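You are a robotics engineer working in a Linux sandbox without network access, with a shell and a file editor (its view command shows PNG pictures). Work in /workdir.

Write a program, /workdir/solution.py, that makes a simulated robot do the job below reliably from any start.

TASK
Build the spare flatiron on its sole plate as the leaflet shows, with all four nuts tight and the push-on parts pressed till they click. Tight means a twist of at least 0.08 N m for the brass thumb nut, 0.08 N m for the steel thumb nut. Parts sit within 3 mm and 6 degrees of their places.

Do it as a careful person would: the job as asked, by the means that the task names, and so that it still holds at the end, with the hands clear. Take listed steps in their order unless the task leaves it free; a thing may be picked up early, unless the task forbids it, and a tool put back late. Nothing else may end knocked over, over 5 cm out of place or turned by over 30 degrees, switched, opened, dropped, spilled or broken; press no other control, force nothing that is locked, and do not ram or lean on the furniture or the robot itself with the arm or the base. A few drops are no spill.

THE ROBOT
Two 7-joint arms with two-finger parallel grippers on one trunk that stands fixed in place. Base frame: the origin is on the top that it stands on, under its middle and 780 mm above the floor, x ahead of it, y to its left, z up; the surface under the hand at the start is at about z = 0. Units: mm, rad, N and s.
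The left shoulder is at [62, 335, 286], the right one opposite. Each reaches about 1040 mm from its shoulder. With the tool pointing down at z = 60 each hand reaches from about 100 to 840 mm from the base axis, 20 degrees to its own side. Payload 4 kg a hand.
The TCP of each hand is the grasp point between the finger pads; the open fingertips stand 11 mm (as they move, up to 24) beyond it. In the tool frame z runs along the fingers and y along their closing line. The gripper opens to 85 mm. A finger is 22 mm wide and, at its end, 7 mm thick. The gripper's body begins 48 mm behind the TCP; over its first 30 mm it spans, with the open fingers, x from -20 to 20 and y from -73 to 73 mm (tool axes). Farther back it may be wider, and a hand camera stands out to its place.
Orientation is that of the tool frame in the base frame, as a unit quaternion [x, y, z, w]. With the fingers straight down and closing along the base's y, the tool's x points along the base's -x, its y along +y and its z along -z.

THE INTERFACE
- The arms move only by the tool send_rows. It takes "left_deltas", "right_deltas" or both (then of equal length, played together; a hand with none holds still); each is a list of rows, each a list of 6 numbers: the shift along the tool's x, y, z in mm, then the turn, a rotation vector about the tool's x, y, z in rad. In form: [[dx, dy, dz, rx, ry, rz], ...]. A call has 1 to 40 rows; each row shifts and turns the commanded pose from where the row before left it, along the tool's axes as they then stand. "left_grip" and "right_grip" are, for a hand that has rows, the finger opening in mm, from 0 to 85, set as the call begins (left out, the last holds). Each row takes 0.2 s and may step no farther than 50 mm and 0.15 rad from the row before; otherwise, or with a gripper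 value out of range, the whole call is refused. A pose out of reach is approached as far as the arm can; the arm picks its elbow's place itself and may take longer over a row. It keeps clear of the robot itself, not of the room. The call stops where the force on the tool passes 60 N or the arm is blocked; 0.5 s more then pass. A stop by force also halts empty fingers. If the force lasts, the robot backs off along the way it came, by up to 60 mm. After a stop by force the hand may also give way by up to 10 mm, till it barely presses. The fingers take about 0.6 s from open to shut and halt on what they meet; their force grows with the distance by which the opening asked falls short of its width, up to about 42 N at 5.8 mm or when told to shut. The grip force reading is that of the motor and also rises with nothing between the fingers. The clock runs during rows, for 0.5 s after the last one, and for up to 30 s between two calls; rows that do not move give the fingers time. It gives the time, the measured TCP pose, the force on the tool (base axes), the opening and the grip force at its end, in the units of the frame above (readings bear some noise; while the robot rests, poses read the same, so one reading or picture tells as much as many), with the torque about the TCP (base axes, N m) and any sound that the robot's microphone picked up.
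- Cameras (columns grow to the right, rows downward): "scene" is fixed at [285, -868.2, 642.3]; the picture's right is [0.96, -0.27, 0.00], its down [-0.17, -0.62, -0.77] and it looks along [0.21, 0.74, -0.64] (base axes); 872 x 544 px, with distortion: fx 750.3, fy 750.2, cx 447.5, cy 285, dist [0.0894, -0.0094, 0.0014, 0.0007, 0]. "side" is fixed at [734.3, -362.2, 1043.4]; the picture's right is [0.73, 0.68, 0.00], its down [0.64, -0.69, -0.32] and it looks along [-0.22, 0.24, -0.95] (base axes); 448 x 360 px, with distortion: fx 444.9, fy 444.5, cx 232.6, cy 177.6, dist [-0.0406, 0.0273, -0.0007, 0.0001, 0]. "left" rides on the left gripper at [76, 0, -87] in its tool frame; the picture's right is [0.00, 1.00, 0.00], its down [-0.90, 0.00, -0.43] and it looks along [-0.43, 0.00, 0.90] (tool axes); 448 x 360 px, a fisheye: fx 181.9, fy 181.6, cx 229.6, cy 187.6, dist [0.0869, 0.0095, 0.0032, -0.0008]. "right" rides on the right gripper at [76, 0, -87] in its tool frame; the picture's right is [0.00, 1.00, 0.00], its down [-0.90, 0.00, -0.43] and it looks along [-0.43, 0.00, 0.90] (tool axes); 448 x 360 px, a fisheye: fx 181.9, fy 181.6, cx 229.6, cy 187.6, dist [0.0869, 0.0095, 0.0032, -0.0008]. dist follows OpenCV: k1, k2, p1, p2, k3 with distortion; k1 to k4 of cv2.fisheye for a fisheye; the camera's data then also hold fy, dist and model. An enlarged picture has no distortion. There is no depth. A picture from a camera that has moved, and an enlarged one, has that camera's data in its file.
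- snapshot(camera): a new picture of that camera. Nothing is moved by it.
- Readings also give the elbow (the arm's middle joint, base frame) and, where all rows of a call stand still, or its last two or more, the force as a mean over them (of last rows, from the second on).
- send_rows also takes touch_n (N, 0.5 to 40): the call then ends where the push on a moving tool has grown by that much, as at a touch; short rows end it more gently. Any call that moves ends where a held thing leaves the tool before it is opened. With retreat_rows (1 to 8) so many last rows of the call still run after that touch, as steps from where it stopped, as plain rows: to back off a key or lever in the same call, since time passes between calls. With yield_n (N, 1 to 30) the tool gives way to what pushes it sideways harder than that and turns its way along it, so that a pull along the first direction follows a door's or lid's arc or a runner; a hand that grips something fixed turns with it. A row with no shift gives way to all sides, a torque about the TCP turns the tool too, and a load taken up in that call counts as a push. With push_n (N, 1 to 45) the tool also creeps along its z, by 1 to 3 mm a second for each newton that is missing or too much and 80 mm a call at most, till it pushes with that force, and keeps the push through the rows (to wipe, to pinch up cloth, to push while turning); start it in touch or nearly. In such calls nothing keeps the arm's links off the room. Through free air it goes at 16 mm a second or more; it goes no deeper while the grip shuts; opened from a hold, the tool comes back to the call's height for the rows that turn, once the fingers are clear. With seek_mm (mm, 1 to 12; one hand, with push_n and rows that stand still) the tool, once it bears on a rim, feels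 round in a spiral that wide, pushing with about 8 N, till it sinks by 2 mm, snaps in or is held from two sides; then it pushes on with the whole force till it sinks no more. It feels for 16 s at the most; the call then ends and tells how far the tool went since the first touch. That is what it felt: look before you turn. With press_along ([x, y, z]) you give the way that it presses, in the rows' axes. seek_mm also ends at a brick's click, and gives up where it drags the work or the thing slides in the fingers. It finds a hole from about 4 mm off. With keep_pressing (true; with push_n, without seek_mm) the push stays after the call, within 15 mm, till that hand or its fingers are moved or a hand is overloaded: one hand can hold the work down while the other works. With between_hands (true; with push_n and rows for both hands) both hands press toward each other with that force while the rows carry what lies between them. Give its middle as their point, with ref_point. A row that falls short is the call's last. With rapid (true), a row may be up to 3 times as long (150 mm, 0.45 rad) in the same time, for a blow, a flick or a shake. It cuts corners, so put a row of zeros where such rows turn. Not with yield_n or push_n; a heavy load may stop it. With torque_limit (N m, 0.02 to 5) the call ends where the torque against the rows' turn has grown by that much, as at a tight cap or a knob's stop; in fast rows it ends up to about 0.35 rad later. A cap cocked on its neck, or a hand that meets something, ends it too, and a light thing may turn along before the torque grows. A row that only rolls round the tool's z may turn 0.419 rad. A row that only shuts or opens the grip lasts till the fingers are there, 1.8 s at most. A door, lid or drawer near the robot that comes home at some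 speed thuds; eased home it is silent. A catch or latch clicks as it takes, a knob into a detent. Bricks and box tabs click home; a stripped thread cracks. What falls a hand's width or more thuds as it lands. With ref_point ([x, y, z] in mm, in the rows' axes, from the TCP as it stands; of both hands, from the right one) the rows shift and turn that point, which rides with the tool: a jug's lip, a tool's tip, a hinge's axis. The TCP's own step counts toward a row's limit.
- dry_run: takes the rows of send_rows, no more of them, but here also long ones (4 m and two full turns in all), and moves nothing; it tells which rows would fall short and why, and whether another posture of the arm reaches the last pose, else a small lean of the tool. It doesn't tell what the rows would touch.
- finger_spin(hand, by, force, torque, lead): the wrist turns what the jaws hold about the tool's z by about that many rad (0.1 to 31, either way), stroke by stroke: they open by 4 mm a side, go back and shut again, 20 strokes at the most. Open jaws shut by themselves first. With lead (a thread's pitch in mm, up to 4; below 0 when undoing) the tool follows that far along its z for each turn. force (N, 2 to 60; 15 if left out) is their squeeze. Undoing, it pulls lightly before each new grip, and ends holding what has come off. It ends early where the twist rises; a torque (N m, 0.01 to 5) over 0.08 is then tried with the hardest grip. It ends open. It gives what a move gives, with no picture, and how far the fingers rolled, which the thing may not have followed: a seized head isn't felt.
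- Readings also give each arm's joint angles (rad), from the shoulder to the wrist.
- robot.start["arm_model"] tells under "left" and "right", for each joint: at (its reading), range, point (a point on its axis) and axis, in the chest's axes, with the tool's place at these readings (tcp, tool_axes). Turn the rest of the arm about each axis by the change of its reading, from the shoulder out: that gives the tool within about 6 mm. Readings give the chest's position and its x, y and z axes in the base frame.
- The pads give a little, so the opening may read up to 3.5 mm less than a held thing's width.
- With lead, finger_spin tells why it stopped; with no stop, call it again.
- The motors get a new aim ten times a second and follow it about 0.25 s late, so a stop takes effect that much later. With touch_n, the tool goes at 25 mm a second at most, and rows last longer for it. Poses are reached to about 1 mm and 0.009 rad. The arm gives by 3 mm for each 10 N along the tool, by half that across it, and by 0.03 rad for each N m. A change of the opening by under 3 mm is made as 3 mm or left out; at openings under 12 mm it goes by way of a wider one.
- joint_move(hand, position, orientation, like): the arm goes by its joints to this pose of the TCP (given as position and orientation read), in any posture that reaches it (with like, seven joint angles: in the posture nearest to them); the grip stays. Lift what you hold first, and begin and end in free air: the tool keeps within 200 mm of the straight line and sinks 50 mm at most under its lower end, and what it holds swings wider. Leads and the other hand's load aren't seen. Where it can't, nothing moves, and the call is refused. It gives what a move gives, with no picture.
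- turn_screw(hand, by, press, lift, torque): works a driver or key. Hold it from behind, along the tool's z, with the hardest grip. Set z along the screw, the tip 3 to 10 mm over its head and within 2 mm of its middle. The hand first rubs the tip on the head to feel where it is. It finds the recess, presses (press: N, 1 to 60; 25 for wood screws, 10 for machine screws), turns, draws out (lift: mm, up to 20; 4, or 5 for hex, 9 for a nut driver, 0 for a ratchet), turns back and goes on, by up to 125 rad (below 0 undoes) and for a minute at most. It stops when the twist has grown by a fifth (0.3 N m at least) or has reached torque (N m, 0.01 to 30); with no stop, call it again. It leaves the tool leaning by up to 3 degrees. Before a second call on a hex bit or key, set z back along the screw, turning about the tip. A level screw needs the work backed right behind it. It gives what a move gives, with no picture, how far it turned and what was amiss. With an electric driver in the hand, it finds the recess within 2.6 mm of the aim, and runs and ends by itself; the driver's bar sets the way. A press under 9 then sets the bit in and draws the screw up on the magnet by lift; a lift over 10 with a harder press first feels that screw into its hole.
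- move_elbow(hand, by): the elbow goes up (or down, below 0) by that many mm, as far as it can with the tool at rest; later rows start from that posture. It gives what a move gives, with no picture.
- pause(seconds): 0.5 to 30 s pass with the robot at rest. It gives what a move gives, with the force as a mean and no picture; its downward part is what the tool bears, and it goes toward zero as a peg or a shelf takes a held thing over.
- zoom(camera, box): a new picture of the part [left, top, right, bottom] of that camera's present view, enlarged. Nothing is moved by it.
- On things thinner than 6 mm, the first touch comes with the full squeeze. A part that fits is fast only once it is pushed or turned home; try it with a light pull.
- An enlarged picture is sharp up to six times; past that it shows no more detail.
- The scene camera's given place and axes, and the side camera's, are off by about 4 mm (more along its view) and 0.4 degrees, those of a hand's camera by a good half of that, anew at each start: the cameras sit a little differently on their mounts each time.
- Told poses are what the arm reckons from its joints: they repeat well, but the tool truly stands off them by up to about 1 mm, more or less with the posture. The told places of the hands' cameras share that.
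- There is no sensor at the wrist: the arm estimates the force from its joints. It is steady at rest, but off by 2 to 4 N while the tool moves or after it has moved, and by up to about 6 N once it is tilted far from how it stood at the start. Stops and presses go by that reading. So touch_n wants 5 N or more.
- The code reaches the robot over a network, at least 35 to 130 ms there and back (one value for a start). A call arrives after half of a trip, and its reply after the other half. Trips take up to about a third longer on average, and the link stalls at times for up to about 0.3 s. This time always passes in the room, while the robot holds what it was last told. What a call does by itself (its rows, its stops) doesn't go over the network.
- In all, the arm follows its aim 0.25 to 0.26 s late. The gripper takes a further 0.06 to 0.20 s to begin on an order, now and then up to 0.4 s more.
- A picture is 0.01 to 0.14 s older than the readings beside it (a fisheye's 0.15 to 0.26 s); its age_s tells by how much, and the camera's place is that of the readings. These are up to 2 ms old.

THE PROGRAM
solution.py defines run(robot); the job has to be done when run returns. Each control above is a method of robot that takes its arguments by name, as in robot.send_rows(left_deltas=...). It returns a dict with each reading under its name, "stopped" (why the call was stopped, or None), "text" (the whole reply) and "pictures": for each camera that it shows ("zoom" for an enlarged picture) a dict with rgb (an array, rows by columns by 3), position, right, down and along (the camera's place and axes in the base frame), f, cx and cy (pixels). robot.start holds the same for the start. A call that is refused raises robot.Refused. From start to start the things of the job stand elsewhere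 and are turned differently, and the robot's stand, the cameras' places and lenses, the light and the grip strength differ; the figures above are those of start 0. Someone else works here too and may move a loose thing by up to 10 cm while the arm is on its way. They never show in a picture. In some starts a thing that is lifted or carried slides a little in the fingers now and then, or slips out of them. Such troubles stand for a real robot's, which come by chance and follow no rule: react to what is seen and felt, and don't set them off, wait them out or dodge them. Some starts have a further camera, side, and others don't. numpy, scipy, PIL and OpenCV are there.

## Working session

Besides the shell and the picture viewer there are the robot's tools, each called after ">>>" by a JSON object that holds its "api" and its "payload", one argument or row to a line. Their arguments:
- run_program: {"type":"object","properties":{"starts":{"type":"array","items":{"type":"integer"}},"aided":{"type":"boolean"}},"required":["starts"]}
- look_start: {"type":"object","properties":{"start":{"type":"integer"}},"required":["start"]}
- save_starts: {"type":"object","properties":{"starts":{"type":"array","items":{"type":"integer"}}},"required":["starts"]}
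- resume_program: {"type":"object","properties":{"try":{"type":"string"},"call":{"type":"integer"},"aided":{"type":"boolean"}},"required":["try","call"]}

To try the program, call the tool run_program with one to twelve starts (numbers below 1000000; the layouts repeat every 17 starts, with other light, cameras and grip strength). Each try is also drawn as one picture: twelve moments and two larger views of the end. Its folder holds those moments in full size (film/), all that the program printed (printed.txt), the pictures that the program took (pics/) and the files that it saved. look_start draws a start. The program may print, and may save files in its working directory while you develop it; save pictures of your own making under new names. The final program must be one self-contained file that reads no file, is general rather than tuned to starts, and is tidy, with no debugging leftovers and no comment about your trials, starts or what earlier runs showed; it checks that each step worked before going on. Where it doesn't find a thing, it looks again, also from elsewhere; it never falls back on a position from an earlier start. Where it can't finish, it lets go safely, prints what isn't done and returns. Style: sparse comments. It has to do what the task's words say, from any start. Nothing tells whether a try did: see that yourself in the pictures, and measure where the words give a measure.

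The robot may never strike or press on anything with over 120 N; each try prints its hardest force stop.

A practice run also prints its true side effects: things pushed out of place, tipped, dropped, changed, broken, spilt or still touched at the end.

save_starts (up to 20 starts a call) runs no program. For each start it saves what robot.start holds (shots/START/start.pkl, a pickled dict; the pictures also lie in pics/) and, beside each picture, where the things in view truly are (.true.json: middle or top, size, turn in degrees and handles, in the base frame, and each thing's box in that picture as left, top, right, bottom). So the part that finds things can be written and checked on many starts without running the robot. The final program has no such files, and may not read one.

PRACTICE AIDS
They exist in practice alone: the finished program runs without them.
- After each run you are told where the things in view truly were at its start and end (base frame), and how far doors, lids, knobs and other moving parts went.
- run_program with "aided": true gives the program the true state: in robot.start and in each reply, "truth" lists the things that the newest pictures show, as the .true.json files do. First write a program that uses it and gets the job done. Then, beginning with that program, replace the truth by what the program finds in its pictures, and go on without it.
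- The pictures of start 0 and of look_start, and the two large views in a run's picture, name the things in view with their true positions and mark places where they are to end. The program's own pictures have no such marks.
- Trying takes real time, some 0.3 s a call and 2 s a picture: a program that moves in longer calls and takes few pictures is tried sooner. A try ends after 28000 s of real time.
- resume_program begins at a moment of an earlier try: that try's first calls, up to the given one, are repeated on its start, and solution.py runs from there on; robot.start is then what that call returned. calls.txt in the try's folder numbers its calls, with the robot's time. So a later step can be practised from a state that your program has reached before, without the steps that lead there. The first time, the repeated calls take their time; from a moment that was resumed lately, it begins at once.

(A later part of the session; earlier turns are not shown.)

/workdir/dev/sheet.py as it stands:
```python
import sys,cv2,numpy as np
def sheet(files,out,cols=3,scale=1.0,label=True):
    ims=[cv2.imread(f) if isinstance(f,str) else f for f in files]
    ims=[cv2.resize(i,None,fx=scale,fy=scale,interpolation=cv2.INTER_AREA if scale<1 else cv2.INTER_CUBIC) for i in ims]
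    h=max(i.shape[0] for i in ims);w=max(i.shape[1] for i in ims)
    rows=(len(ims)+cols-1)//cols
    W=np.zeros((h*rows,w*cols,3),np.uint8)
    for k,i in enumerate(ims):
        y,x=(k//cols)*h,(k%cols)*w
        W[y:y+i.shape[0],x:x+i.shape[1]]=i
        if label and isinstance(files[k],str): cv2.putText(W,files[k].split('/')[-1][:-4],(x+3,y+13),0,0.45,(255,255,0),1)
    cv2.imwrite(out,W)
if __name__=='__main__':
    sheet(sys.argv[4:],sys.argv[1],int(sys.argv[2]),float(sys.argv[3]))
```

```bash
cd /workdir && cat src/f_find.py dev/x5.py dev/hooks.py dev/build.py dev/v.py
```

```text
# Colours as they show when the board's wood shows as given here, and how far their lightness strays.
PAINTS = {'wood': (0.815, 0.66, 0.485, 0.3), 'red': (0.97, 0.32, 0.35, 0.4), 'brass': (0.69, 0.54, 0.2, 0.5),
          'yellow': (0.87, 0.72, 0.27, 0.4), 'brown': (0.55, 0.39, 0.31, 0.35), 'beige': (0.85, 0.77, 0.59, 0.35),
          'white': (0.95, 0.93, 0.85, 0.3), 'metal': (0.64, 0.62, 0.58, 0.6), 'black': (0.24, 0.24, 0.24, 0.45),
          'green': (0.28, 0.55, 0.3, 0.45), 'blue': (0.3, 0.47, 0.8, 0.45), 'orange': (0.93, 0.5, 0.18, 0.4),
          'grey': (0.48, 0.48, 0.48, 0.35)}


def tint(rgb):
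    """Lightness and two measures of hue."""
    return np.log(np.asarray(rgb, np.float32) + 0.08) @ OPPONENT.T


def likeness(tints, colour):
    light, *hue = tint(PAINTS[colour][:3])
    share = np.clip(tints[..., 1:] @ hue / (np.dot(hue, hue) + 1e-6), 0.6, 1.3)
    off = np.square(tints[..., 1:] - share[..., None] * hue).sum(-1) / (0.13 + 0.1 * np.linalg.norm(hue)) ** 2
    return 1 / (1 + off + np.square((tints[..., 0] - light) / PAINTS[colour][3]) / 2)


def balance(views, board):
    """Gains that bring the board's wood to its known colour."""
    points = carry(board, np.mgrid[-360:361:8, -150:151:8, 0:1].reshape(3, -1).T)
    seen = np.vstack([view.pick(view.rgb, view.project(points))[view.inside(view.project(points))] for view in views])
    return PAINTS['wood'][:3] / np.median(seen[woody(seen[None])[0]], 0)


def woody(rgb):
    hue, saturation, _ = cv2.split(cv2.cvtColor(rgb.astype(np.float32) / 255, cv2.COLOR_RGB2HSV))
    return (hue > 20) & (hue < 55) & (saturation > 0.25) & (saturation < 0.7)


def skin_in_sight(shape, eye):
    skin = shape.skin
    k = np.flatnonzero(np.sum(unit(eye - skin[:, :3]) * skin[:, 3:], 1) > 0.4)
    return k[~shape.blocks(skin[k, :3], eye) & (shape.colours[k] != '')]


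def colour_match(shape, T, views, screens=()):
    """How like its colours the shape's skin looks, each point in the view that suits it best."""
    best = np.full(len(shape.skin), np.nan)
    for view in views:
        k = skin_in_sight(shape, carry(inv(T), view.eye))
        k = k[view.shows(carry(T, shape.skin[k, :3]), screens)]
        for colour in set(shape.colours[k]):
            same = k[shape.colours[k] == colour]
            tints = tint(view.pick(view.rgb, view.project(carry(T, shape.skin[same, :3]))) * view.gains)
            best[same] = np.fmax(best[same], likeness(tints, colour))
    return float(np.nanmean(best)) if np.isfinite(best).any() else 0.0


@lru_cache(None)
def rests(kind):
    """The turns in which a part lies steadily on something level."""
    if kind.large and kind is not HANDLE:
        return [np.eye(3)]
    corners = kind.shape.corners - kind.shape.skin[:, :3].mean(0)
    downs = np.unique(ConvexHull(corners).equations[:, :3].round(3), axis=0)
    if kind.turns == 0:
        downs = np.c_[np.hypot(*downs[:, :2].T), 0 * downs[:, 0], downs[:, 2]]
    found = []
    for down in sorted(unit(downs), key=lambda d: (corners @ d).max()):
        R = swing(down, -Z)
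        ways = (0, np.pi) if kind.turns == 0 else HEADINGS[::3]
        nearby = unit([(t * np.cos(a), t * np.sin(a), -1) for a in ways for t in (0.15, 0.3)]) @ R
        if (corners @ nearby.T).max(0).min() > (corners @ down).max() and all(angle(R[2], F[2]) > 0.4 for F in found):
            found.append(R)
    return found


def at_rest(kind, R):
    """The nearest way for the part to rest on something level."""
    ups = [F[2] for F in rests(kind)]
    if kind.turns == 0:
        ups = [turn(Z, heading(R[2])) @ [np.hypot(*up[:2]), 0, up[2]] for up in ups]
    return swing(R @ max(ups, key=lambda up: up @ R[2]), Z) @ R


def resting(kind, R, place):
    """The pose with this turn that has the part's middle over the place and its underside on it."""
    return pose(R, np.r_[place[:2] - (R @ kind.middle)[:2], place[2] - (kind.shape.corners @ R[2]).min()])


def flipped(kind, T):
    return T @ pose(turn(X, np.pi), (0, 0, kind.size[2]))


class Stencil:
    """The level edges and the skin of a resting part as seen from above, round a point well inside its colour."""

    def __init__(self, kind, R, leaning):
        self.R, self.leaning = R, leaning
        shape, eye = kind.shape, kind.middle + 1e4 * R[2]
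        k = shape.contour(eye)
        edges = shape.edges[k[np.abs(shape.edges[k, 3:6] @ R[2]) < 0.5]]
        points = edges[:, :3] @ R.T
        chosen = well_spread(points[:, :2], 36)
        k = skin_in_sight(shape, eye)
        self.colour = max(set(shape.colours[k]), key=list(shape.colours[k]).count)
        skin = shape.skin[k[shape.colours[k] == self.colour], :3] @ R.T
        inner = np.linalg.norm(skin[:, None, :2] - points[:, :2], axis=-1).min(1)
        anchor = skin[np.argmax(np.minimum(inner, 8) - 0.05 * np.linalg.norm(skin - skin.mean(0), axis=1))]
        self.origin = np.r_[anchor[:2], (shape.corners @ R[2]).min()]
        self.height = anchor[2] - self.origin[2]
        self.points, self.skin = points[chosen] - self.origin, thinned(skin, 12) - self.origin
        self.ways = heading((edges[chosen, 3:6] @ R.T).T) + np.pi / 2
        self.span = np.linalg.norm(self.points[:, :2], axis=1).max()
        self.round = kind.turns == 0 and abs(R[2, 2]) > 0.99


@lru_cache(None)
def stencils(kind):
    found = [Stencil(kind, R, False) for R in rests(kind)]
    for flat in found[:3 if kind.turns == 0 else 1]:
        axes = (Y,) if flat.round else (Y, -Y) if kind.turns == 0 else (Y, -Y, X, -X)
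        found += [Stencil(kind, turn(axis, min(0.42, 9 / kind.radius)) @ flat.R, True) for axis in axes]
    return found


class Sweep:
    """Edge directions and the least glaring colour that the views show, at each point of a grid over the board."""

    def __init__(self, views, frame, low, high, cell):
        self.frame, self.low, self.cell = frame, np.array(low, float), np.array([cell, cell, 2 * cell])
        xs, ys, zs = (np.arange(a, b, s) for a, b, s in zip(low, high, self.cell))
        self.plane = np.stack(np.meshgrid(xs, ys, [0.0], indexing='ij'), -1)[:, :, 0]
        size = len(zs), len(xs), len(ys)
        self.edges, count = np.zeros(size + (2,), np.float32), np.zeros(size + (1,), np.float32)
        self.tints = np.full(size + (3,), 9, np.float32)
        for view in views:
            image = tint(cv2.GaussianBlur(view.rgb * view.gains, (0, 0), cell / view.grain(view.subject) / 2.7))
            for k, z in enumerate(zs):
                i, j = 8 * np.argwhere(view.shows(carry(frame, self.plane[::8, ::8] + z * Z).reshape(-1, 3))
                                       .reshape(self.plane[::8, ::8].shape[:2])).T
                if len(i) < 4:
                    continue
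                box = k, slice(max(0, i.min() - 8), i.max() + 8), slice(max(0, j.min() - 8), j.max() + 8)
                uv = view.project(carry(frame, self.plane[box[1:]] + z * Z))
                tints, seen = view.pick(image, uv), view.inside(uv)[..., None]
                gx, gy = (cv2.Sobel(tints, -1, a, b, scale=1 / 8) for a, b in ((0, 1), (1, 0)))
                xx, yy, xy = (cv2.GaussianBlur(g.sum(-1), (0, 0), 0.7) for g in (gx * gx, gy * gy, gx * gy))
                self.edges[box] += seen * np.stack([xx - yy, 2 * xy], -1) / (xx + yy + 0.04 ** 2)[..., None]
                count[box] += seen
                self.tints[box] = np.where(seen & (tints[..., :1] < self.tints[box][..., :1]), tints, self.tints[box])
        self.edges /= np.maximum(count, 1.5)
        self.strength = np.abs(self.edges).sum(-1)

    def floors(self, bodies):
        """For each cell, the layer at which the table or the bodies on it end."""
        floor = np.zeros(self.plane.shape[:2], np.uint8)
        for body in bodies:
            corners = (carry(inv(self.frame) @ body.pose, body.shape.corners) - self.low) / self.cell
            for piece in np.split(corners, body.shape.ends[:-1]):
                mask = cv2.fillConvexPoly(0 * floor, cv2.convexHull(piece[:, 1::-1].round().astype(np.int32)), 1)
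                floor = np.maximum(floor, mask * np.uint8(np.clip(round(piece[:, 2].max()), 0, 255)))
        return floor

    def find(self, kind, floor, allowed):
        """The likeliest poses of such a part, resting on the floor or leaning on its steps."""
        found, paints = [], {}
        layers = np.arange(len(self.tints))
        for stencil in stencils(kind):
            if stencil.colour not in paints:
                paints[stencil.colour] = likeness(self.tints, stencil.colour).astype(np.float32)
            paint = paints[stencil.colour]
            side = 2 * int(0.7 * stencil.span / self.cell[0]) + 1
            low, high = (grow(floor, np.ones((side, side))) for grow in (cv2.erode, cv2.dilate))
            k = layers[:, None, None]
            if stencil.leaning:
                free = (k >= low) & (k <= low + 1) & (high > low + 1)
            else:
                free = (k == floor) | (k == high)
            top = np.minimum(layers + int(round(stencil.height / self.cell[2])), layers[-1])
            busy = np.array([cv2.blur(strength, (side, side)) for strength in self.strength])
            hope = ((paint * np.minimum(busy, 0.3))[top] * free * allowed).ravel()
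            n = 1 if stencil.round else int(np.pi * stencil.span / self.cell[0] / 1.2)
            cells = np.flatnonzero(hope > 0.03)
            cells = cells[np.argsort(-hope[cells])[:int(stencil.span * (3e3 if stencil.leaning else 1e4) / n)]]
            if not len(cells):
                continue
            strides, scores = np.array([paint.shape[2], 1, paint[0].size]), []
            for yaw in np.arange(n) * 2 * np.pi / n:
                edge, skin = (cells[:, None] + np.round(p @ turn(Z, -yaw) / self.cell).astype(int) @ strides
                              for p in (stencil.points, stencil.skin))
                ways = np.c_[np.cos(2 * (stencil.ways + yaw)), np.sin(2 * (stencil.ways + yaw))].astype(np.float32)
                outline = self.edges.reshape(-1, 2).take(edge, 0, mode='clip').reshape(len(cells), -1) @ ways.ravel()
                scores.append(outline / len(ways) * (0.3 + paint.take(skin, mode='clip').mean(1)))
            scores = np.array(scores)
            places = np.transpose(np.unravel_index(cells, paint.shape))[:, [1, 2, 0]] * self.cell + self.low
            for _ in range(3):
                a, k = np.unravel_index(scores.argmax(), scores.shape)
                T = self.frame @ pose(turn(Z, a * 2 * np.pi / n), places[k]) @ pose(stencil.R, -stencil.origin)
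                found.append((scores[a, k], T))
                scores[:, np.linalg.norm(places[:, :2] - places[k, :2], axis=1) < stencil.span] = -1
        return [T for score, T in sorted(found, key=lambda f: -f[0])[:10] if score > 0.2]


def overlap(a, b):
    """The share of either body's skin that lies well inside the other."""
    if np.linalg.norm(a.middle - b.middle) > a.kind.radius + b.kind.radius:
        return 0.0
    skins = [(q, carry(inv(q.pose) @ p.pose, thinned(p.shape.skin, 200)[:, :3])) for p, q in ((a, b), (b, a))]
    same = np.linalg.norm(a.middle - b.middle) < min(a.kind.size.min(), b.kind.size.min()) * 0.6
    return max(same, *(np.mean(q.shape.distance(points) < -1.5) for q, points in skins))


def credit(body, views, screens):
    """How well the pictures bear out the body's edges and colours."""
    return support(body.shape, body.pose, views, screens, 0.8) * np.sqrt(colour_match(body.shape, body.pose, views, screens))


def showing(views, body, border):
    return [view for view in views if view.inside(view.project(body.middle), border / view.grain(body.middle))]


def upside_down(body, views):
    """Whether the socket shows at the other end than the pose has it; None if no view shows an end."""
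    kind, votes = body.kind, []
    rim = Shape(0.3).mark(circle(kind.socket), 0, side=-1)
    for view in views:
        facing = unit(view.eye - body.middle) @ body.pose[:3, 2]
        T = flipped(kind, body.pose) if facing > 0 else body.pose
        if abs(facing) > 0.45 and view.shows(carry(T, rim.edges[:, :3])).mean() > 0.7:
            T = fit(kind.shape, T, [view], (1.5, 1, 0.7, 0.5), [1, 1, 1, 0.01, 0.01, 0.01])
            votes.append(facing * (support(rim, T, [view]) - 0.35))
            say('  end', kind.name, facing, support(rim, T, [view]))  #dev
    return sum(votes) > 0 if votes else None


def refined(body, views, screens, floors, reach):
    """The pose that fits the pictures: resting level on one of the floors, unless they show the part leaning."""
    kind, lean = body.kind, min(0.2, 4 / body.kind.radius)
    reaches = [r for r in (6, 4.5, 3, 2, 1.5, 1, 0.7) if r <= reach]
    free = fit(kind.shape, body.pose, views, reaches, [3, 3, 2, lean, lean, 0.2], screens=screens)
    best = support(kind.shape, free, views, screens) - 0.06, free
    for T in (free, body.pose):
        R, middle = at_rest(kind, T[:3, :3]), carry(T, kind.middle)
        T = min((resting(kind, R, np.r_[middle[:2], z]) for z in floors), key=lambda L: abs(carry(L, kind.middle) - middle)[2])
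        T = fit(kind.shape, T, views, reaches[-5:] + [0.5], [3, 3, 0.5, 1e-4, 1e-4, 0.2], screens=screens)
        best = max(best, (support(kind.shape, T, views, screens), T), key=lambda b: b[0])
    T = best[1]
    if kind.turns:
        return T
    R = swing(body.pose[:3, 2], T[:3, 2]) @ body.pose[:3, :3]
    return pose(R, carry(T, kind.middle) - R @ kind.middle)


def search(views, world, wanted, region, on_top):
    """Finds wanted kinds of part in a region of the board's frame; gives them and the runners-up."""
    board, found, leads, wanted, sweeps = world.board, [], [], list(wanted), {}
    for cell, height, bar in ((3, 90, 0.38), (1.5, 45, 0.5), (1.5, 45, 0.33)):
        kinds = [kind for kind in dict.fromkeys(wanted) if kind.large == (cell == 3)]
        if not kinds:
            continue
        others = world.bodies + found
        if cell not in sweeps:
            height += on_top * max(carry(inv(board.pose) @ b.pose, b.shape.corners)[:, 2].max() for b in others)
            sweeps = {cell: Sweep(views, board.pose, (*region[0], -BOARD_THICKNESS), (*region[1], height), cell)}
        sweep = sweeps[cell]
        floor = sweep.floors([board] + others)
        allowed = on_top or cell == 3 or sweep.floors(others) == 0
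        screens, options = [(b.shape, b.pose, -1) for b in others], []
        for kind in kinds:
            for T in sweep.find(kind, floor, allowed):
                near, lean = showing(views, Body(kind, T), -kind.radius / 2), min(0.2, 3 / kind.radius)
                body = Body(kind, fit(kind.shape, T, near, (2 * cell, 3, 2, 1.5, 1, 1), [3, 3, 2, lean, lean, 0.2], screens=screens))
                body.score = credit(body, near, screens)
                options.append((body, near))
        for body, near in sorted(options, key=lambda o: -o[0].score):
            if body.score > bar and body.kind in wanted and all(overlap(body, b) < 0.1 for b in world.bodies + found):
                wanted.remove(body.kind)
                body.pose = refined(body, near, screens, world.floors, 2)
                found.append(body)
            elif body.score > 0.24:
                rivals = others + [b for b in found + leads if b.kind is body.kind or b.score > 0.55]
                leads += [body] * all(overlap(body, b) < 0.1 for b in rivals)
        search.options = getattr(search, 'options', []) + [(b.score, b) for b, _ in options]  #dev
    return found, leads


def find_board(views):
    """The board's rough pose: the oblong of wood that has the sole plate in its place."""
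    cell, half, corner = 4, 108, np.array([-400, -1000, BOARD_THICKNESS])
    grid = corner + cell * np.stack(np.mgrid[:450, :500, :1], -1)[:, :, 0]
    votes, count = np.zeros(grid.shape[:2], np.float32), 0
    for view in views:
        uv = view.project(grid)
        seen = view.inside(uv) & ((grid - view.eye) @ view.camera[:3, 2] > 0)
        votes += seen * (2 * woody(view.pick(view.rgb, uv)) - 1)
        count += seen
    votes /= np.maximum(count, 1)
    best = -np.inf, None
    for yaw in rad(np.arange(0, 360, 1.5)):
        R, pattern = turn(Z, yaw), np.zeros((2 * half + 1,) * 2, np.float32)
        for line, weight in ((oblong(*BOARD_HALF + 20, 1), -1), (oblong(*BOARD_HALF, 1), 1), (SOLE_LINE + SOLE_PLACE[:2, 3], -3)):
            cv2.fillConvexPoly(pattern, (line @ R[1::-1, :2].T / cell + half).round().astype(np.int32), weight)
        _, score, _, (j, i) = cv2.minMaxLoc(cv2.matchTemplate(votes, pattern, cv2.TM_CCORR))
        best = max(best, (score / np.prod(2 * BOARD_HALF / cell), pose(R, grid[i + half, j + half])), key=lambda b: b[0])
    say('board', best[0], best[1][:3, 3], np.degrees(heading(best[1][:3, 0])))  #dev
    return best[1] if best[0] > 0.15 else None
def run(robot):
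    B = resumed(robot)
    if B is None:
        DEV['seen'] = robot.start.get('truth') or []
        B = Builder(Rig(robot)); B.prepare()
    fails = 0
    for name in list(LEAFLET):
        if name in B.built: continue
        checkpoint(name, B)
        try: B.build(name)
        except Exception as e:
            say('FAILED', name, traceback.format_exc()); print('FAILED', name, repr(e)[:80]); fails += 1
            if fails > 1: break
            try: B.withdraw()
            except Exception: break
    checkpoint('end', B)
    show('end', B.stereo(carry(B.sole.pose, (0, 0, 90)), 110, 170), [])
    B.withdraw()
    print(len(B.built), 'built')
import pickle, time, json, glob, io, base64, traceback
np.set_printoptions(suppress=True, linewidth=220, precision=2)
DEV = dict(calls=0, t=0.0, t0=time.time(), views=0, log=open('log.txt', 'a'), truth={})
def say(*a):
    print(f"[{DEV['calls']} {DEV['t']:.0f}s]", *[np.round(x, 2) if isinstance(x, (np.ndarray, float, np.floating)) else x for x in a], file=DEV['log'], flush=True)
def trace(name, args, reply):
    DEV['calls'] += 1
    DEV['t'] = reply.get('time_s', DEV['t'])
    if reply.get('truth'): DEV['seen'] = [t for t in DEV.get('seen', []) if all(t['name'] != u['name'] or 'nut' in t['name'] and np.linalg.norm(np.subtract(t['centre'], u['centre'])) > 8 for u in reply['truth'])] + reply['truth']
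    for t in reply.get('truth') or []: DEV['truth'].setdefault(t['name'], []).append((DEV['calls'], t['centre'], t['yaw'], t['tilt']))
    short = {k: (f'{len(v)} rows' if 'deltas' in k else v) for k, v in args.items()}
    known = ('left_', 'right_', 'chest', 'time_s', 'text', 'pictures', 'truth', 'stopped')
    extra = {k: v for k, v in reply.items() if not k.startswith(known) and 'joints allow' not in k and 'of its own' not in k}
    side = args.get('hand') or args.get('camera') or ('left' if 'left_deltas' in args else 'right')
    with open('trace.txt', 'a') as f:
        print(DEV['calls'], f"{DEV['t']:.1f} real {time.time() - DEV['t0']:.0f} cpu {time.process_time():.0f}", name, short, '->', reply.get('stopped'),
              *[reply.get(f'{side}_{k}') for k in ('position', 'contact_force', 'width', 'joint angles', 'elbow')], extra, file=f)
    if name in ('finger_spin',) or 'push_n' in args or reply.get('stopped') and 'as much as was' not in reply['stopped'] or 'sound' in reply['text'] or any(w in reply['text'] for w in ('click', 'leant', 'out of reach', 'heard', 'thud')):
        say('   reply', name, short, '|', (reply.get('stopped') or '')[:90], '|', ' ; '.join(l for l in reply['text'].split('\n') if not l.startswith(known) and 'joints allow' not in l))
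class Keep(pickle.Pickler):
    def persistent_id(self, o):
        return self.table.get(id(o))
def dev_table(robot):
    g, t = globals(), {'robot': robot}
    for n, o in list(g.items()):
        if isinstance(o, type) and o.__module__ == Kind.__module__: t[n] = o
        if isinstance(o, Kind):
            t[n] = o; t[n + '.shape'] = o.shape
            for i, h in enumerate(o.holds): t[f'{n}.{i}'] = h
    return t
def dump(o, robot=None):
    b = io.BytesIO(); p = Keep(b); p.table = {id(v): k for k, v in dev_table(robot).items() if v is not None}; p.dump(o)
    return b.getvalue()
def load(f, robot=None):
    t = dev_table(robot); u = pickle.Unpickler(f); u.persistent_load = lambda k: t[k]
    return u.load()
def show(tag, views, bodies, screens=()):
    names = {id(o): n for n, o in globals().items() if isinstance(o, Kind)}
    shapes = {id(o.shape): n for n, o in globals().items() if isinstance(o, Kind)}
    def scr(L): return [(shapes.get(id(s), 'fingers'), T, m) for s, T, m in L]
    rec = dict(tag=tag, call=DEV['calls'], bodies=[(names[id(b.kind)], T) for b, T in bodies if id(b.kind) in names], screens=scr(screens), views=[
        dict(png=cv2.imencode('.png', v.rgb)[1], f=v.f, fy=v.fy, cx=v.cx, cy=v.cy, dist=v.dist, model='fisheye' if v.fisheye else '', camera=v.camera, tool=getattr(v, 'tool', None), subject=getattr(v, 'subject', None), gains=getattr(v, 'gains', None),
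             width=getattr(v, 'width', 85), side=getattr(v, 'side', ''), screens=scr(v.screens)) for v in views])
    with open('views.pkl', 'ab') as f: pickle.dump(rec, f)
    say(f"   views #{DEV['views']} {tag}"); DEV['views'] += 1
def checkpoint(tag, builder):
    now, builder.rig.now = builder.rig.now, {k: v for k, v in builder.rig.now.items() if k != 'pictures'}
    open(f"state_{DEV['calls']:04d}_{tag.replace(' ', '_')}.pkl", 'wb').write(dump(builder, builder.rig.robot))
    builder.rig.now = now
    say('=====', tag, f"real {time.time() - DEV['t0']:.0f} cpu {time.process_time():.0f}")
def resumed(robot):
    if not globals().get('STATE'): return None
    b = load(io.BytesIO(base64.b64decode(STATE)), robot); DEV['calls'] = STATE_CALL
    b.rig.now = {**b.rig.now, **robot.start}
    for arm in b.rig.arms: arm.follow()
    return b
def report(tag, found, leads, views, screens):
    line = ''
    for b in found:
        ts = [t for t in DEV.get('seen', []) if true_kind(t) is b.kind]
        t = min(ts, key=lambda t: np.linalg.norm(t['centre'] - b.middle)) if ts else None
        d = np.linalg.norm(t['centre'] - b.middle) if t else 0
        line += f" {b.kind.name.replace(' ', '_')}:{b.score * 100:.0f}/t{np.degrees(b.tilt):.0f}" + (f"!FAR{d:.0f}" if d > 3 else f"!T{t['tilt']}" if t and min(abs(np.degrees(b.tilt) - t['tilt']), abs(180 - np.degrees(b.tilt) - t['tilt'])) > 8 else '')
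    say(tag, len(views), line, '| leads', *[f"{b.kind.name.split()[0]}:{b.score * 100:.0f}" for b in leads if len(views) < 3 or b.kind not in [f.kind for f in found]])
    search.options = []
    show(tag, views, [(b, b.pose) for b in found], screens)
def nut_truth(B, arm, body, last):
    if last and DEV.get('seen'):
        arm.look(body.middle, 20)
        t = min(DEV['seen'], key=lambda t: np.linalg.norm(t['centre'] - body.middle))
        say('  nut truth', t['centre'][2], t['yaw'])
"""build.py MAIN [state file]: solution.py = src + dev hooks + dev/MAIN.py ;  build.py final"""
import sys,glob,base64,re,os
src=''.join(open(f).read() for f in sorted(glob.glob('/workdir/src/[a-y]_*.py')))
if sys.argv[1]=='final':
    out=''.join(l for l in (src+open('/workdir/src/z_run.py').read()).splitlines(True) if not l.rstrip().endswith('#dev'))
else:
    out=src+'\n\n'+open('/workdir/dev/hooks.py').read()+open('/workdir/dev/truth.py').read()
    out+=open('/workdir/src/z_run.py' if sys.argv[1]=='dev' else f'/workdir/dev/{sys.argv[1]}.py').read()
    if len(sys.argv)>2:
        out+=f"\nSTATE={base64.b64encode(open(sys.argv[2],'rb').read())!r}\nSTATE_CALL={int(sys.argv[3] if len(sys.argv)>3 else os.path.basename(sys.argv[2]).split('_')[1])}\n"
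compile(out,'solution.py','exec'); open('/workdir/solution.py','w').write(out); print(len(out.splitlines()),'lines')
"""v.py RUN cols scale "records" [n]: draws logged views with the fitted outlines -> pics/s.png (n: no outlines)"""
exec(open('/workdir/dev/lib.py').read())
def records(run):
    out=[]
    with open(sorted(glob.glob(f'/workdir/runs/{run}/views.pkl')or glob.glob(f'/workdir/runs/{run}*/views.pkl'))[0],'rb') as f:
        while True:
            try: out.append(pickle.load(f))
            except EOFError: return out
def thaw(r):
    def scr(L,w=85): return [(finger_screen(round(w)) if n=='fingers' else globals()[n].shape,T,m) for n,T,m in L]
    vs=[]
    for d in r['views']:
        v=View(dict(d,rgb=cv2.imdecode(d['png'],1)),d['camera'],scr(d['screens'],d['width'])); v.tool,v.width,v.side=d['tool'],d['width'],d['side']; v.gains=d.get('gains'); v.subject=d.get('subject') if d.get('subject') is not None else v.eye-v.camera[:3,2]*v.eye[2]/v.camera[2,2]; vs.append(v)
    return vs,[(globals()[n],T) for n,T in r['bodies']],scr([s for s in r['screens'] if s[0]!='fingers'])
def draw(v,bodies,screens=(),label='',most=260,colour=(0,255,0)):
    im=v.rgb[...,::-1].copy()
    for k,T in bodies:
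        for u in v.project(visible_edges(k.shape,T,v,[s for s in screens if s[0] is not k.shape or not np.allclose(s[1],T,atol=3)],most)[0]): cv2.circle(im,tuple(np.round(u*16).astype(int)),12,colour,-1,cv2.LINE_AA,4)
    cv2.putText(im,label,(3,16),0,0.55,(255,255,0),1); return im
if __name__=='__main__' and sys.argv[0].endswith('/v.py'):
    R=records(sys.argv[1]); ims=[]
    sel=sys.argv[4]
    for i in (eval(sel) if sel[0] in '[r' and sel[1] not in 'ie' else [i for i,r in enumerate(R) if sel in r['tag']]):
        vs,b,s=thaw(R[i]); ims+=[draw(v,b if len(sys.argv)<6 else [],s,f"{i} {R[i]['tag']}") for v in vs]
    sheet(ims,'/workdir/pics/s.png',int(sys.argv[2]),float(sys.argv[3])); print(len(ims))
```

```bash
cd /workdir && python3 dev/build.py x5 && cat dev/truth.py | head -40 && cat dev/lib.py
```

```text
2162 lines
TRUE_KINDS = {'element': ELEMENT, 'plate': PLATE, 'spacer': SPACER, 'thermostat': THERMOSTAT, 'block': BLOCK, 'cover': COVER,
              'deck': DECK, 'spindle': SPINDLE, 'fuse': FUSE, 'knob': KNOB, 'handle': HANDLE, 'bulb': BULB}
def true_kind(t):
    w = t['name'].split()
    return (BRASS if w[0] == 'brass' else STEEL) if w[-1] == 'nut' else TRUE_KINDS.get(w[-1])
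def true_poses(t):
    k = true_kind(t)
    out = []
    for sign in ((1, -1) if t['tilt'] > 3 else (1,)):
        R = turn(Z, rad(t['yaw'])) @ turn(X, sign * rad(t['tilt']))
        out.append(pose(R, np.array(t['centre']) - R @ k.middle))
    return k, out
def shot_truth(n):
    T = {}
    for f in glob.glob(f'/workdir/shots/{n}/pics/*.true.json'):
        t = json.load(open(f))
        for x in (t if isinstance(t, list) else t['things']): T[(x['name'], tuple(x['centre']))] = x
    return list(T.values())
def true_world(rig, things):
    el = [t for t in things if 'element' in t['name']][0]
    o = np.array(el['centre']) - [244, -152, 18]; o[2] = 0
    I = pose(turn(Z, rad(45)), np.array([477, -25, 16]) + o)
    world = World(rig.arms, I @ inv(SOLE_PLACE))
    sole, jig = Body(SOLE, I), Body(JIG, world.board.pose)
    world.bodies = [sole, jig]
    for t in things:
        k, Ts = true_poses(t)
        if 3 < t['tilt'] < 60:
            p = carry(inv(world.board.pose), t['centre']); a = int(np.argmax(np.abs(p[:2]) - BOARD_HALF))
            out = world.board.pose[:3, a] * np.sign(p[a]); R = turn(np.cross(Z, out), rad(t['tilt'])) @ turn(Z, rad(t['yaw']))
            Ts = [pose(R, np.array(t['centre']) - R @ k.middle)]
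        b = Body(k, Ts[-1]); b.guesses = Ts; world.bodies.append(b)
    if things and [t for t in things if t['centre'] == [749, -26, 22]]:
        R = swing(Z, turn(Z, rad(-2.2)) @ [8.9, 26, 0]); world.bodies.append(Body(CAP, pose(R, (790.1, 144.9, 18.5))))
        R = swing(Z, [34.4, -12, 0]); world.bodies.append(Body(SLEEVE, pose(R, (791.5, 98.6, 17))))
        h = [b for b in world.bodies if b.kind is HANDLE][0]; h.pose = h.guesses[0]
    B = Builder(rig); B.world, B.sole, B.fixed = world, sole, [sole, jig]
    return B
import sys,pickle,glob,time,json
import numpy as np
def say(*a): print(*[np.round(x,2) if isinstance(x,(np.ndarray,float,np.floating)) else x for x in a])
def trace(*a): pass
def show(*a,**k): pass
for f in sorted(glob.glob('/workdir/src/[a-y]_*.py')): exec(compile(open(f).read(),f,'exec'))
sys.path.insert(0,'/workdir/dev')
from sheet import sheet
np.set_printoptions(suppress=True,linewidth=200,precision=2)
class Fake:
    Refused=KeyError
    def __init__(s,n): s.start=pickle.load(open(f'/workdir/shots/{n}/start.pkl','rb'))
def report(*a): pass
```

>>> {"api": "run_program", "payload": {
  "starts": [0,2,4,5,10,14],
  "aided": true
}}

```text
start 0: the program ran to its end; ended at 3047 s after 1589 calls; force stops 0; side effects: none; picture: runs/020_start0/film.png
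truly, at the start (base frame, mm): beige heating element middle [244.0, -152.0, 18.0], turned 45.0 degrees; black pressure plate middle [304.0, -212.0, 20.0], turned 45.0 degrees; white ceramic spacer middle [337.0, -335.0, 13.0], turned 78.0 degrees; blue thermostat middle [603.0, -173.0, 18.0], turned -135.0 degrees; brown terminal block middle [228.0, -281.0, 19.0], turned 79.0 degrees; shiny iron cover middle [618.0, 200.0, 29.0], turned 45.0 degrees; red iron deck middle [677.0, 125.0, 21.0], turned 45.0 degrees; brass thumb nut middle [342.0, -425.0, 7.0], turned -43.0 degrees; brass thumb nut middle [473.0, -131.0, 14.0], turned -100.0 degrees; yellow spindle middle [264.0, -375.0, 6.0], turned 78.0 degrees; green thermal fuse middle [525.0, -243.0, 16.0], turned -163.0 degrees; steel thumb nut middle [392.0, -366.0, 15.0], turned 103.0 degrees; steel thumb nut middle [452.0, -254.0, 15.0], turned 120.0 degrees; black temperature knob middle [408.0, -141.0, 15.0], turned -61.0 degrees; red iron handle middle [749.0, -26.0, 22.0], turned -129.0 degrees; small pilot bulb middle [616.0, 16.0, 15.0], turned -102.0 degrees
truly, at the end (base frame, mm): beige heating element middle [478.0, -26.0, 18.0], turned 45.0 degrees; black pressure plate middle [478.0, -25.0, 23.0], turned 45.0 degrees; white ceramic spacer middle [478.0, -26.0, 31.0], turned 92.0 degrees; blue thermostat middle [484.0, -19.0, 44.0], turned 44.0 degrees; brown terminal block middle [422.0, -80.0, 26.0], turned -135.0 degrees; shiny iron cover middle [480.0, -23.0, 36.0], turned 45.0 degrees; red iron deck middle [472.0, -31.0, 60.0], turned 45.0 degrees; brass thumb nut middle [470.0, -60.0, 32.0], turned -95.0 degrees; brass thumb nut middle [443.0, -33.0, 32.0], turned 176.0 degrees; yellow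 spindle middle [478.0, -25.0, 61.0], turned 104.0 degrees; green thermal fuse middle [422.0, -80.0, 36.0], turned 106.0 degrees; steel thumb nut middle [517.0, 14.0, 71.0], turned 132.0 degrees; steel thumb nut middle [438.0, -65.0, 71.0], turned -142.0 degrees; black temperature knob middle [478.0, -25.0, 75.0], turned 98.0 degrees; red iron handle middle [478.0, -25.0, 103.0], turned 45.0 degrees; small pilot bulb middle [516.0, 13.0, 142.0], turned -52.0 degrees
18 built

start 2: the program ran to its end; ended at 4058 s after 2050 calls; force stops 0; side effects: none; picture: runs/020_start2/film.png
truly, at the start (base frame, mm): beige heating element middle [209.0, -116.0, 18.0], turned 45.0 degrees; black pressure plate middle [269.0, -176.0, 20.0], turned 45.0 degrees; white ceramic spacer middle [407.0, -202.0, 13.0], turned -34.0 degrees; blue thermostat middle [444.0, -114.0, 18.0], turned -177.0 degrees; brown terminal block middle [170.0, -220.0, 19.0], turned -168.0 degrees; shiny iron cover middle [582.0, 236.0, 29.0], turned 45.0 degrees; red iron deck middle [641.0, 161.0, 21.0], turned 45.0 degrees; brass thumb nut middle [344.0, -332.0, 14.0], turned 139.0 degrees; brass thumb nut middle [513.0, -213.0, 7.0], turned 57.0 degrees; yellow spindle middle [333.0, -179.0, 15.0], turned -131.0 degrees; green thermal fuse middle [478.0, -48.0, 16.0], turned 106.0 degrees; steel thumb nut middle [285.0, -268.0, 15.0], turned 113.0 degrees; steel thumb nut middle [454.0, -271.0, 8.0], turned 51.0 degrees; black temperature knob middle [479.0, -161.0, 15.0], turned -60.0 degrees; red iron handle middle [740.0, 100.0, 22.0], turned -151.0 degrees; small pilot bulb middle [582.0, 65.0, 15.0], turned -145.0 degrees
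truly, at the end (base frame, mm): beige heating element middle [444.0, 13.0, 18.0], turned 45.0 degrees; black pressure plate middle [444.0, 13.0, 23.0], turned 45.0 degrees; white ceramic spacer middle [444.0, 13.0, 31.0], turned 147.0 degrees; blue thermostat middle [450.0, 19.0, 44.0], turned 44.0 degrees; brown terminal block middle [389.0, -42.0, 26.0], turned -135.0 degrees; shiny iron cover middle [447.0, 15.0, 36.0], turned 45.0 degrees; red iron deck middle [439.0, 6.0, 60.0], turned 45.0 degrees; brass thumb nut middle [409.0, 5.0, 32.0], turned 9.0 degrees; brass thumb nut middle [546.0, -32.0, 16.0], turned -96.0 degrees; yellow spindle middle [445.0, 13.0, 61.0], turned -72.0 degrees; steel thumb nut middle [484.0, 52.0, 71.0], turned 73.0 degrees; steel thumb nut middle [404.0, -26.0, 71.0], turned 52.0 degrees; black temperature knob middle [445.0, 13.0, 75.0], turned 57.0 degrees; red iron handle middle [444.0, 12.0, 103.0], turned -135.0 degrees; small pilot bulb middle [368.0, 151.0, 6.0], turned -55.0 degrees; orange lamp lens middle [683.0, -23.0, 18.0], turned -151.0 degrees
FAILED right brass nut Hopeless('it cannot be brought upright')
FAILED bulb Hopeless('it does not go over its pins')
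14 built

start 4: the program ran to its end; ended at 2440 s after 1331 calls; force stops 0; side effects: none; picture: runs/020_start4/film.png
truly, at the start (base frame, mm): beige heating element middle [244.0, -152.0, 18.0], turned 45.0 degrees; black pressure plate middle [304.0, -212.0, 20.0], turned 45.0 degrees; white ceramic spacer middle [320.0, -383.0, 13.0], turned -15.0 degrees; blue thermostat middle [393.0, -324.0, 18.0], turned -110.0 degrees; brown terminal block middle [381.0, -240.0, 19.0], turned -120.0 degrees; shiny iron cover middle [618.0, 200.0, 29.0], turned 45.0 degrees; red iron deck middle [677.0, 125.0, 21.0], turned 45.0 degrees; brass thumb nut middle [406.0, -132.0, 14.0], turned -97.0 degrees; brass thumb nut middle [588.0, -167.0, 14.0], turned -122.0 degrees; yellow spindle middle [349.0, -78.0, 15.0], turned 127.0 degrees; green thermal fuse middle [322.0, -291.0, 16.0], turned -43.0 degrees; steel thumb nut middle [545.0, -179.0, 15.0], turned -107.0 degrees; steel thumb nut middle [344.0, -116.0, 15.0], turned -39.0 degrees; black temperature knob middle [490.0, -294.0, 13.0], turned 8.0 degrees; red iron handle middle [790.0, 40.0, 22.0], turned 8.0 degrees; small pilot bulb middle [553.0, -76.0, 15.0], turned -152.0 degrees
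truly, at the end (base frame, mm): beige heating element middle [480.0, -23.0, 18.0], turned 45.0 degrees; black pressure plate middle [480.0, -23.0, 23.0], turned 44.0 degrees; white ceramic spacer middle [479.0, -23.0, 31.0], turned 2.0 degrees; blue thermostat middle [486.0, -17.0, 44.0], turned 45.0 degrees; brown terminal block middle [424.0, -78.0, 26.0], turned 45.0 degrees; shiny iron cover middle [482.0, -21.0, 36.0], turned 45.0 degrees; red iron deck middle [473.0, -29.0, 60.0], turned 45.0 degrees; brass thumb nut middle [445.0, -30.0, 32.0], turned 143.0 degrees; brass thumb nut middle [471.0, -57.0, 32.0], turned -18.0 degrees; yellow spindle middle [480.0, -23.0, 61.0], turned -72.0 degrees; green thermal fuse middle [424.0, -78.0, 36.0], turned -178.0 degrees; steel thumb nut middle [519.0, 17.0, 71.0], turned -153.0 degrees; steel thumb nut middle [440.0, -62.0, 71.0], turned 93.0 degrees; black temperature knob middle [480.0, -23.0, 75.0], turned 150.0 degrees; red iron handle middle [479.0, -23.0, 103.0], turned 45.0 degrees; small pilot bulb middle [517.0, 15.0, 142.0], turned -56.0 degrees
18 built

start 5: the program ran to its end; ended at 4560 s after 2267 calls; force stops 0; side effects: none; picture: runs/020_start5/film.png
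truly, at the start (base frame, mm): beige heating element middle [244.0, -152.0, 18.0], turned 45.0 degrees; black pressure plate middle [304.0, -212.0, 20.0], turned 45.0 degrees; white ceramic spacer middle [339.0, -380.0, 13.0], turned -122.0 degrees; blue thermostat middle [491.0, -277.0, 18.0], turned -16.0 degrees; brown terminal block middle [207.0, -303.0, 14.0], turned 93.0 degrees; shiny iron cover middle [618.0, 200.0, 29.0], turned 45.0 degrees; red iron deck middle [677.0, 125.0, 21.0], turned 45.0 degrees; brass thumb nut middle [265.0, -309.0, 14.0], turned -26.0 degrees; brass thumb nut middle [391.0, -217.0, 14.0], turned 32.0 degrees; yellow spindle middle [600.0, -194.0, 9.0], turned -2.0 degrees; green thermal fuse middle [375.0, -327.0, 16.0], turned -78.0 degrees; steel thumb nut middle [353.0, -84.0, 15.0], turned 75.0 degrees; steel thumb nut middle [434.0, -286.0, 15.0], turned 38.0 degrees; black temperature knob middle [515.0, -117.0, 15.0], turned -65.0 degrees; red iron handle middle [730.0, -15.0, 22.0], turned 63.0 degrees; small pilot bulb middle [597.0, 33.0, 15.0], turned 155.0 degrees
truly, at the end (base frame, mm): beige heating element middle [479.0, -24.0, 18.0], turned 45.0 degrees; black pressure plate middle [478.0, -24.0, 23.0], turned 44.0 degrees; white ceramic spacer middle [479.0, -24.0, 31.0], turned 145.0 degrees; blue thermostat middle [484.0, -19.0, 44.0], turned 44.0 degrees; brown terminal block middle [423.0, -79.0, 26.0], turned 44.0 degrees; shiny iron cover middle [481.0, -22.0, 36.0], turned 45.0 degrees; red iron deck middle [472.0, -30.0, 60.0], turned 44.0 degrees; brass thumb nut middle [444.0, -32.0, 32.0], turned -8.0 degrees; brass thumb nut middle [470.0, -59.0, 32.0], turned 163.0 degrees; yellow spindle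 middle [479.0, -25.0, 61.0], turned -84.0 degrees; green thermal fuse middle [423.0, -79.0, 37.0], turned 145.0 degrees; steel thumb nut middle [518.0, 15.0, 71.0], turned 173.0 degrees; steel thumb nut middle [438.0, -64.0, 71.0], turned -6.0 degrees; black temperature knob middle [479.0, -25.0, 75.0], turned 9.0 degrees; red iron handle middle [478.0, -25.0, 103.0], turned -136.0 degrees; small pilot bulb middle [515.0, -83.0, 15.0], turned 146.0 degrees
FAILED bulb Hopeless('the hand fell short')
FAILED cap KeyError('bulb')
16 built

start 10: the program ran to its end; ended at 2616 s after 1388 calls; force stops 0; side effects: none; picture: runs/020_start10/film.png
truly, at the start (base frame, mm): beige heating element middle [244.0, -152.0, 18.0], turned 45.0 degrees; black pressure plate middle [304.0, -212.0, 20.0], turned 45.0 degrees; white ceramic spacer middle [487.0, -312.0, 4.0], turned 171.0 degrees; blue thermostat middle [420.0, -319.0, 18.0], turned 48.0 degrees; brown terminal block middle [351.0, -407.0, 19.0], turned -85.0 degrees; shiny iron cover middle [618.0, 200.0, 29.0], turned 45.0 degrees; red iron deck middle [677.0, 125.0, 21.0], turned 45.0 degrees; brass thumb nut middle [473.0, -275.0, 14.0], turned 52.0 degrees; brass thumb nut middle [416.0, -158.0, 14.0], turned -134.0 degrees; yellow spindle middle [302.0, -388.0, 9.0], turned -122.0 degrees; green thermal fuse middle [468.0, -178.0, 16.0], turned -116.0 degrees; steel thumb nut middle [571.0, -136.0, 15.0], turned 135.0 degrees; steel thumb nut middle [550.0, -251.0, 6.0], turned 20.0 degrees; black temperature knob middle [372.0, -123.0, 15.0], turned -58.0 degrees; red iron handle middle [742.0, 71.0, 47.0], turned 45.0 degrees; small pilot bulb middle [642.0, -130.0,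 15.0], turned -172.0 degrees
truly, at the end (base frame, mm): beige heating element middle [478.0, -24.0, 18.0], turned 45.0 degrees; black pressure plate middle [478.0, -24.0, 23.0], turned 44.0 degrees; blue thermostat middle [484.0, -19.0, 44.0], turned 44.0 degrees; brown terminal block middle [422.0, -79.0, 26.0], turned -136.0 degrees; shiny iron cover middle [481.0, -23.0, 36.0], turned 44.0 degrees; red iron deck middle [472.0, -31.0, 60.0], turned 44.0 degrees; brass thumb nut middle [470.0, -59.0, 32.0], turned 114.0 degrees; brass thumb nut middle [443.0, -32.0, 32.0], turned -25.0 degrees; yellow spindle middle [479.0, -25.0, 61.0], turned -26.0 degrees; steel thumb nut middle [438.0, -64.0, 71.0], turned 134.0 degrees; steel thumb nut middle [518.0, 14.0, 71.0], turned 157.0 degrees; black temperature knob middle [479.0, -25.0, 75.0], turned 20.0 degrees; red iron handle middle [478.0, -25.0, 103.0], turned 44.0 degrees; small pilot bulb middle [517.0, 12.0, 142.0], turned -99.0 degrees; orange lamp lens middle [699.0, -23.0, 19.0], turned -25.0 degrees; grey cord guard middle [436.0, -66.0, 149.0], turned -57.0 degrees
FAILED cap Hopeless('the arm found no way')
17 built

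start 14: the program ran to its end; ended at 1638 s after 796 calls; force stops 0; side effects: none; picture: runs/020_start14/film.png
truly, at the start (base frame, mm): beige heating element middle [244.0, -152.0, 18.0], turned 45.0 degrees; black pressure plate middle [304.0, -212.0, 20.0], turned 45.0 degrees; white ceramic spacer middle [225.0, -289.0, 13.0], turned -121.0 degrees; blue thermostat middle [267.0, -318.0, 18.0], turned 133.0 degrees; brown terminal block middle [494.0, -132.0, 19.0], turned -48.0 degrees; shiny iron cover middle [618.0, 200.0, 29.0], turned 45.0 degrees; red iron deck middle [677.0, 125.0, 21.0], turned 45.0 degrees; brass thumb nut middle [302.0, -383.0, 7.0], turned 132.0 degrees; brass thumb nut middle [535.0, -270.0, 5.0], turned 108.0 degrees; yellow spindle middle [367.0, -118.0, 15.0], turned -168.0 degrees; green thermal fuse middle [583.0, -220.0, 7.0], turned -22.0 degrees; steel thumb nut middle [444.0, -317.0, 15.0], turned 39.0 degrees; steel thumb nut middle [760.0, -39.0, 6.0], turned 111.0 degrees; black temperature knob middle [421.0, -199.0, 15.0], turned 2.0 degrees; red iron handle middle [742.0, 71.0, 47.0], turned 45.0 degrees; small pilot bulb middle [555.0, -99.0, 15.0], turned 4.0 degrees
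truly, at the end (base frame, mm): beige heating element middle [478.0, -25.0, 18.0], turned 44.0 degrees; black pressure plate middle [478.0, -26.0, 23.0], turned 44.0 degrees; white ceramic spacer middle [478.0, -26.0, 31.0], turned 103.0 degrees; blue thermostat middle [267.0, -318.0, 18.0], turned 133.0 degrees; brown terminal block middle [494.0, -132.0, 19.0], turned -48.0 degrees; shiny iron cover middle [618.0, 200.0, 29.0], turned 45.0 degrees; red iron deck middle [677.0, 125.0, 21.0], turned 45.0 degrees; brass thumb nut middle [469.0, -60.0, 32.0], turned 11.0 degrees; brass thumb nut middle [443.0, -33.0, 32.0], turned -11.0 degrees; yellow spindle middle [367.0, -118.0, 15.0], turned -168.0 degrees; green thermal fuse middle [583.0, -220.0, 7.0], turned -22.0 degrees; steel thumb nut middle [444.0, -317.0, 15.0], turned 39.0 degrees; steel thumb nut middle [760.0, -39.0, 6.0], turned 111.0 degrees; black temperature knob middle [421.0, -200.0, 15.0], turned 2.0 degrees; red iron handle middle [743.0, 71.0, 47.0], turned 45.0 degrees; small pilot bulb middle [555.0, -99.0, 15.0], turned 4.0 degrees
FAILED thermostat Hopeless('the arm found no way')
FAILED spindle KeyError('thermostat')
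5 built
```

```bash
cd /workdir && for s in 0 2 4 5 10 14; do echo "--- $s"; grep -E "TROUBLE|FAILED" runs/020_start$s/log.txt | cut -c1-170; grep "===== end" runs/020_start$s/log.txt; done
```

```text
--- 0
[284 543s] TROUBLE right brass nut there is no way to grasp it
[306 613s] TROUBLE right brass nut there is no way to grasp it
[529 1067s] TROUBLE spacer it is not on its pins
[587 1208s] TROUBLE thermostat the part is not where it was
[1149 2253s] TROUBLE handle the part slid in the fingers
[1222 2353s] TROUBLE bulb its pins are not where they were
[1257 2402s] TROUBLE bulb its pins are not where they were
[1436 2776s] TROUBLE sleeve the fingers did not close on the part
[1579 3026s] ===== end real 5311 cpu 352
--- 2
[254 464s] TROUBLE right brass nut there is no way to grasp it
[580 1209s] FAILED right brass nut Traceback (most recent call last):
[637 1321s] TROUBLE thermostat the part slid in the fingers
[733 1486s] TROUBLE block the fingers did not close on the part
[772 1596s] TROUBLE block the part slid in the fingers
[1624 3343s] TROUBLE handle the part slid in the fingers
[1716 3483s] TROUBLE bulb the part slid in the fingers
[1757 3550s] TROUBLE bulb the part slid in the fingers
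[1791 3608s] TROUBLE bulb the fingers did not close on the part
[1806 3635s] TROUBLE bulb there is no way to grasp it
[1836 3680s] TROUBLE bulb the fingers did not close on the part
[1852 3712s] TROUBLE bulb there is no way to grasp it
[1867 3739s] TROUBLE bulb there is no way to grasp it
[1882 3765s] TROUBLE bulb there is no way to grasp it
[1897 3792s] TROUBLE bulb there is no way to grasp it
[1922 3834s] TROUBLE bulb the fingers did not close on the part
[1952 3884s] TROUBLE bulb the fingers did not close on the part
[1968 3915s] TROUBLE bulb there is no way to grasp it
[1985 3952s] TROUBLE bulb there is no way to grasp it
[2033 4029s] TROUBLE bulb it does not go over its pins
[2033 4029s] FAILED bulb Traceback (most recent call last):
[2033 4029s] ===== end real 6533 cpu 561
--- 4
[480 900s] TROUBLE spindle its pins are not where they were
[1322 2426s] ===== end real 4711 cpu 210
--- 5
[566 1092s] TROUBLE block the fingers did not close on the part
[611 1259s] TROUBLE block the part is not where it was
[640 1362s] TROUBLE block the part is not where it was
[663 1431s] TROUBLE block the part is not where it was
[691 1517s] TROUBLE block the fingers did not close on the part
[722 1632s] TROUBLE block the part is not where it was
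[750 1725s] TROUBLE block the part is not where it was
[779 1791s] TROUBLE block the fingers did not close on the part
[797 1835s] TROUBLE block there is no way to grasp it
[1038 2405s] TROUBLE cover the part left the fingers
[1061 2452s] TROUBLE cover the part left the fingers
[1552 3343s] TROUBLE bulb it does not go over its pins
[1592 3416s] TROUBLE bulb the fingers did not close on the part
[1640 3494s] TROUBLE bulb it does not go over its pins
[1675 3559s] TROUBLE bulb the fingers did not close on the part
[1678 3565s] TROUBLE bulb the hand fell short
[1715 3622s] TROUBLE bulb the part slid in the fingers
[1768 3700s] TROUBLE bulb the fingers did not close on the part
[1826 3814s] TROUBLE bulb it does not go over its pins
[1863 3873s] TROUBLE bulb its pins are not where they were
[1921 3955s] TROUBLE bulb it does not go over its pins
[1978 4040s] TROUBLE bulb it does not go over its pins
[2019 4112s] TROUBLE bulb the part left the fingers
[2092 4284s] TROUBLE bulb the arm found no way
[2102 4310s] TROUBLE bulb the hand fell short
[2102 4310s] FAILED bulb Traceback (most recent call last):
[2145 4372s] TROUBLE sleeve its pins are not where they were
[2257 4545s] FAILED cap Traceback (most recent call last):
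[2257 4545s] ===== end real 7740 cpu 489
--- 10
[285 554s] TROUBLE right brass nut the fingers did not close on the part
[1285 2496s] TROUBLE cap the arm found no way
[1291 2504s] TROUBLE cap the arm found no way
[1297 2512s] TROUBLE cap the arm found no way
[1303 2520s] TROUBLE cap the arm found no way
[1309 2528s] TROUBLE cap the arm found no way
[1315 2535s] TROUBLE cap the arm found no way
[1321 2543s] TROUBLE cap the arm found no way
[1327 2551s] TROUBLE cap the arm found no way
[1333 2559s] TROUBLE cap the arm found no way
[1339 2567s] TROUBLE cap the arm found no way
[1345 2575s] TROUBLE cap the arm found no way
[1351 2583s] TROUBLE cap the arm found no way
[1357 2590s] TROUBLE cap the arm found no way
[1363 2598s] TROUBLE cap the arm found no way
[1363 2598s] FAILED cap Traceback (most recent call last):
[1365 2602s] ===== end real 4720 cpu 218
--- 14
[686 1522s] TROUBLE thermostat the arm found no way
[692 1528s] TROUBLE thermostat the arm found no way
[698 1534s] TROUBLE thermostat the arm found no way
[704 1541s] TROUBLE thermostat the arm found no way
[710 1547s] TROUBLE thermostat the arm found no way
[716 1553s] TROUBLE thermostat the arm found no way
[722 1560s] TROUBLE thermostat the arm found no way
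[728 1566s] TROUBLE thermostat the arm found no way
[734 1572s] TROUBLE thermostat the arm found no way
[740 1578s] TROUBLE thermostat the arm found no way
[746 1584s] TROUBLE thermostat the arm found no way
[752 1591s] TROUBLE thermostat the arm found no way
[758 1597s] TROUBLE thermostat the arm found no way
[764 1603s] TROUBLE thermostat the arm found no way
[764 1603s] FAILED thermostat Traceback (most recent call last):
[773 1621s] FAILED spindle Traceback (most recent call last):
[773 1621s] ===== end real 2628 cpu 271
```

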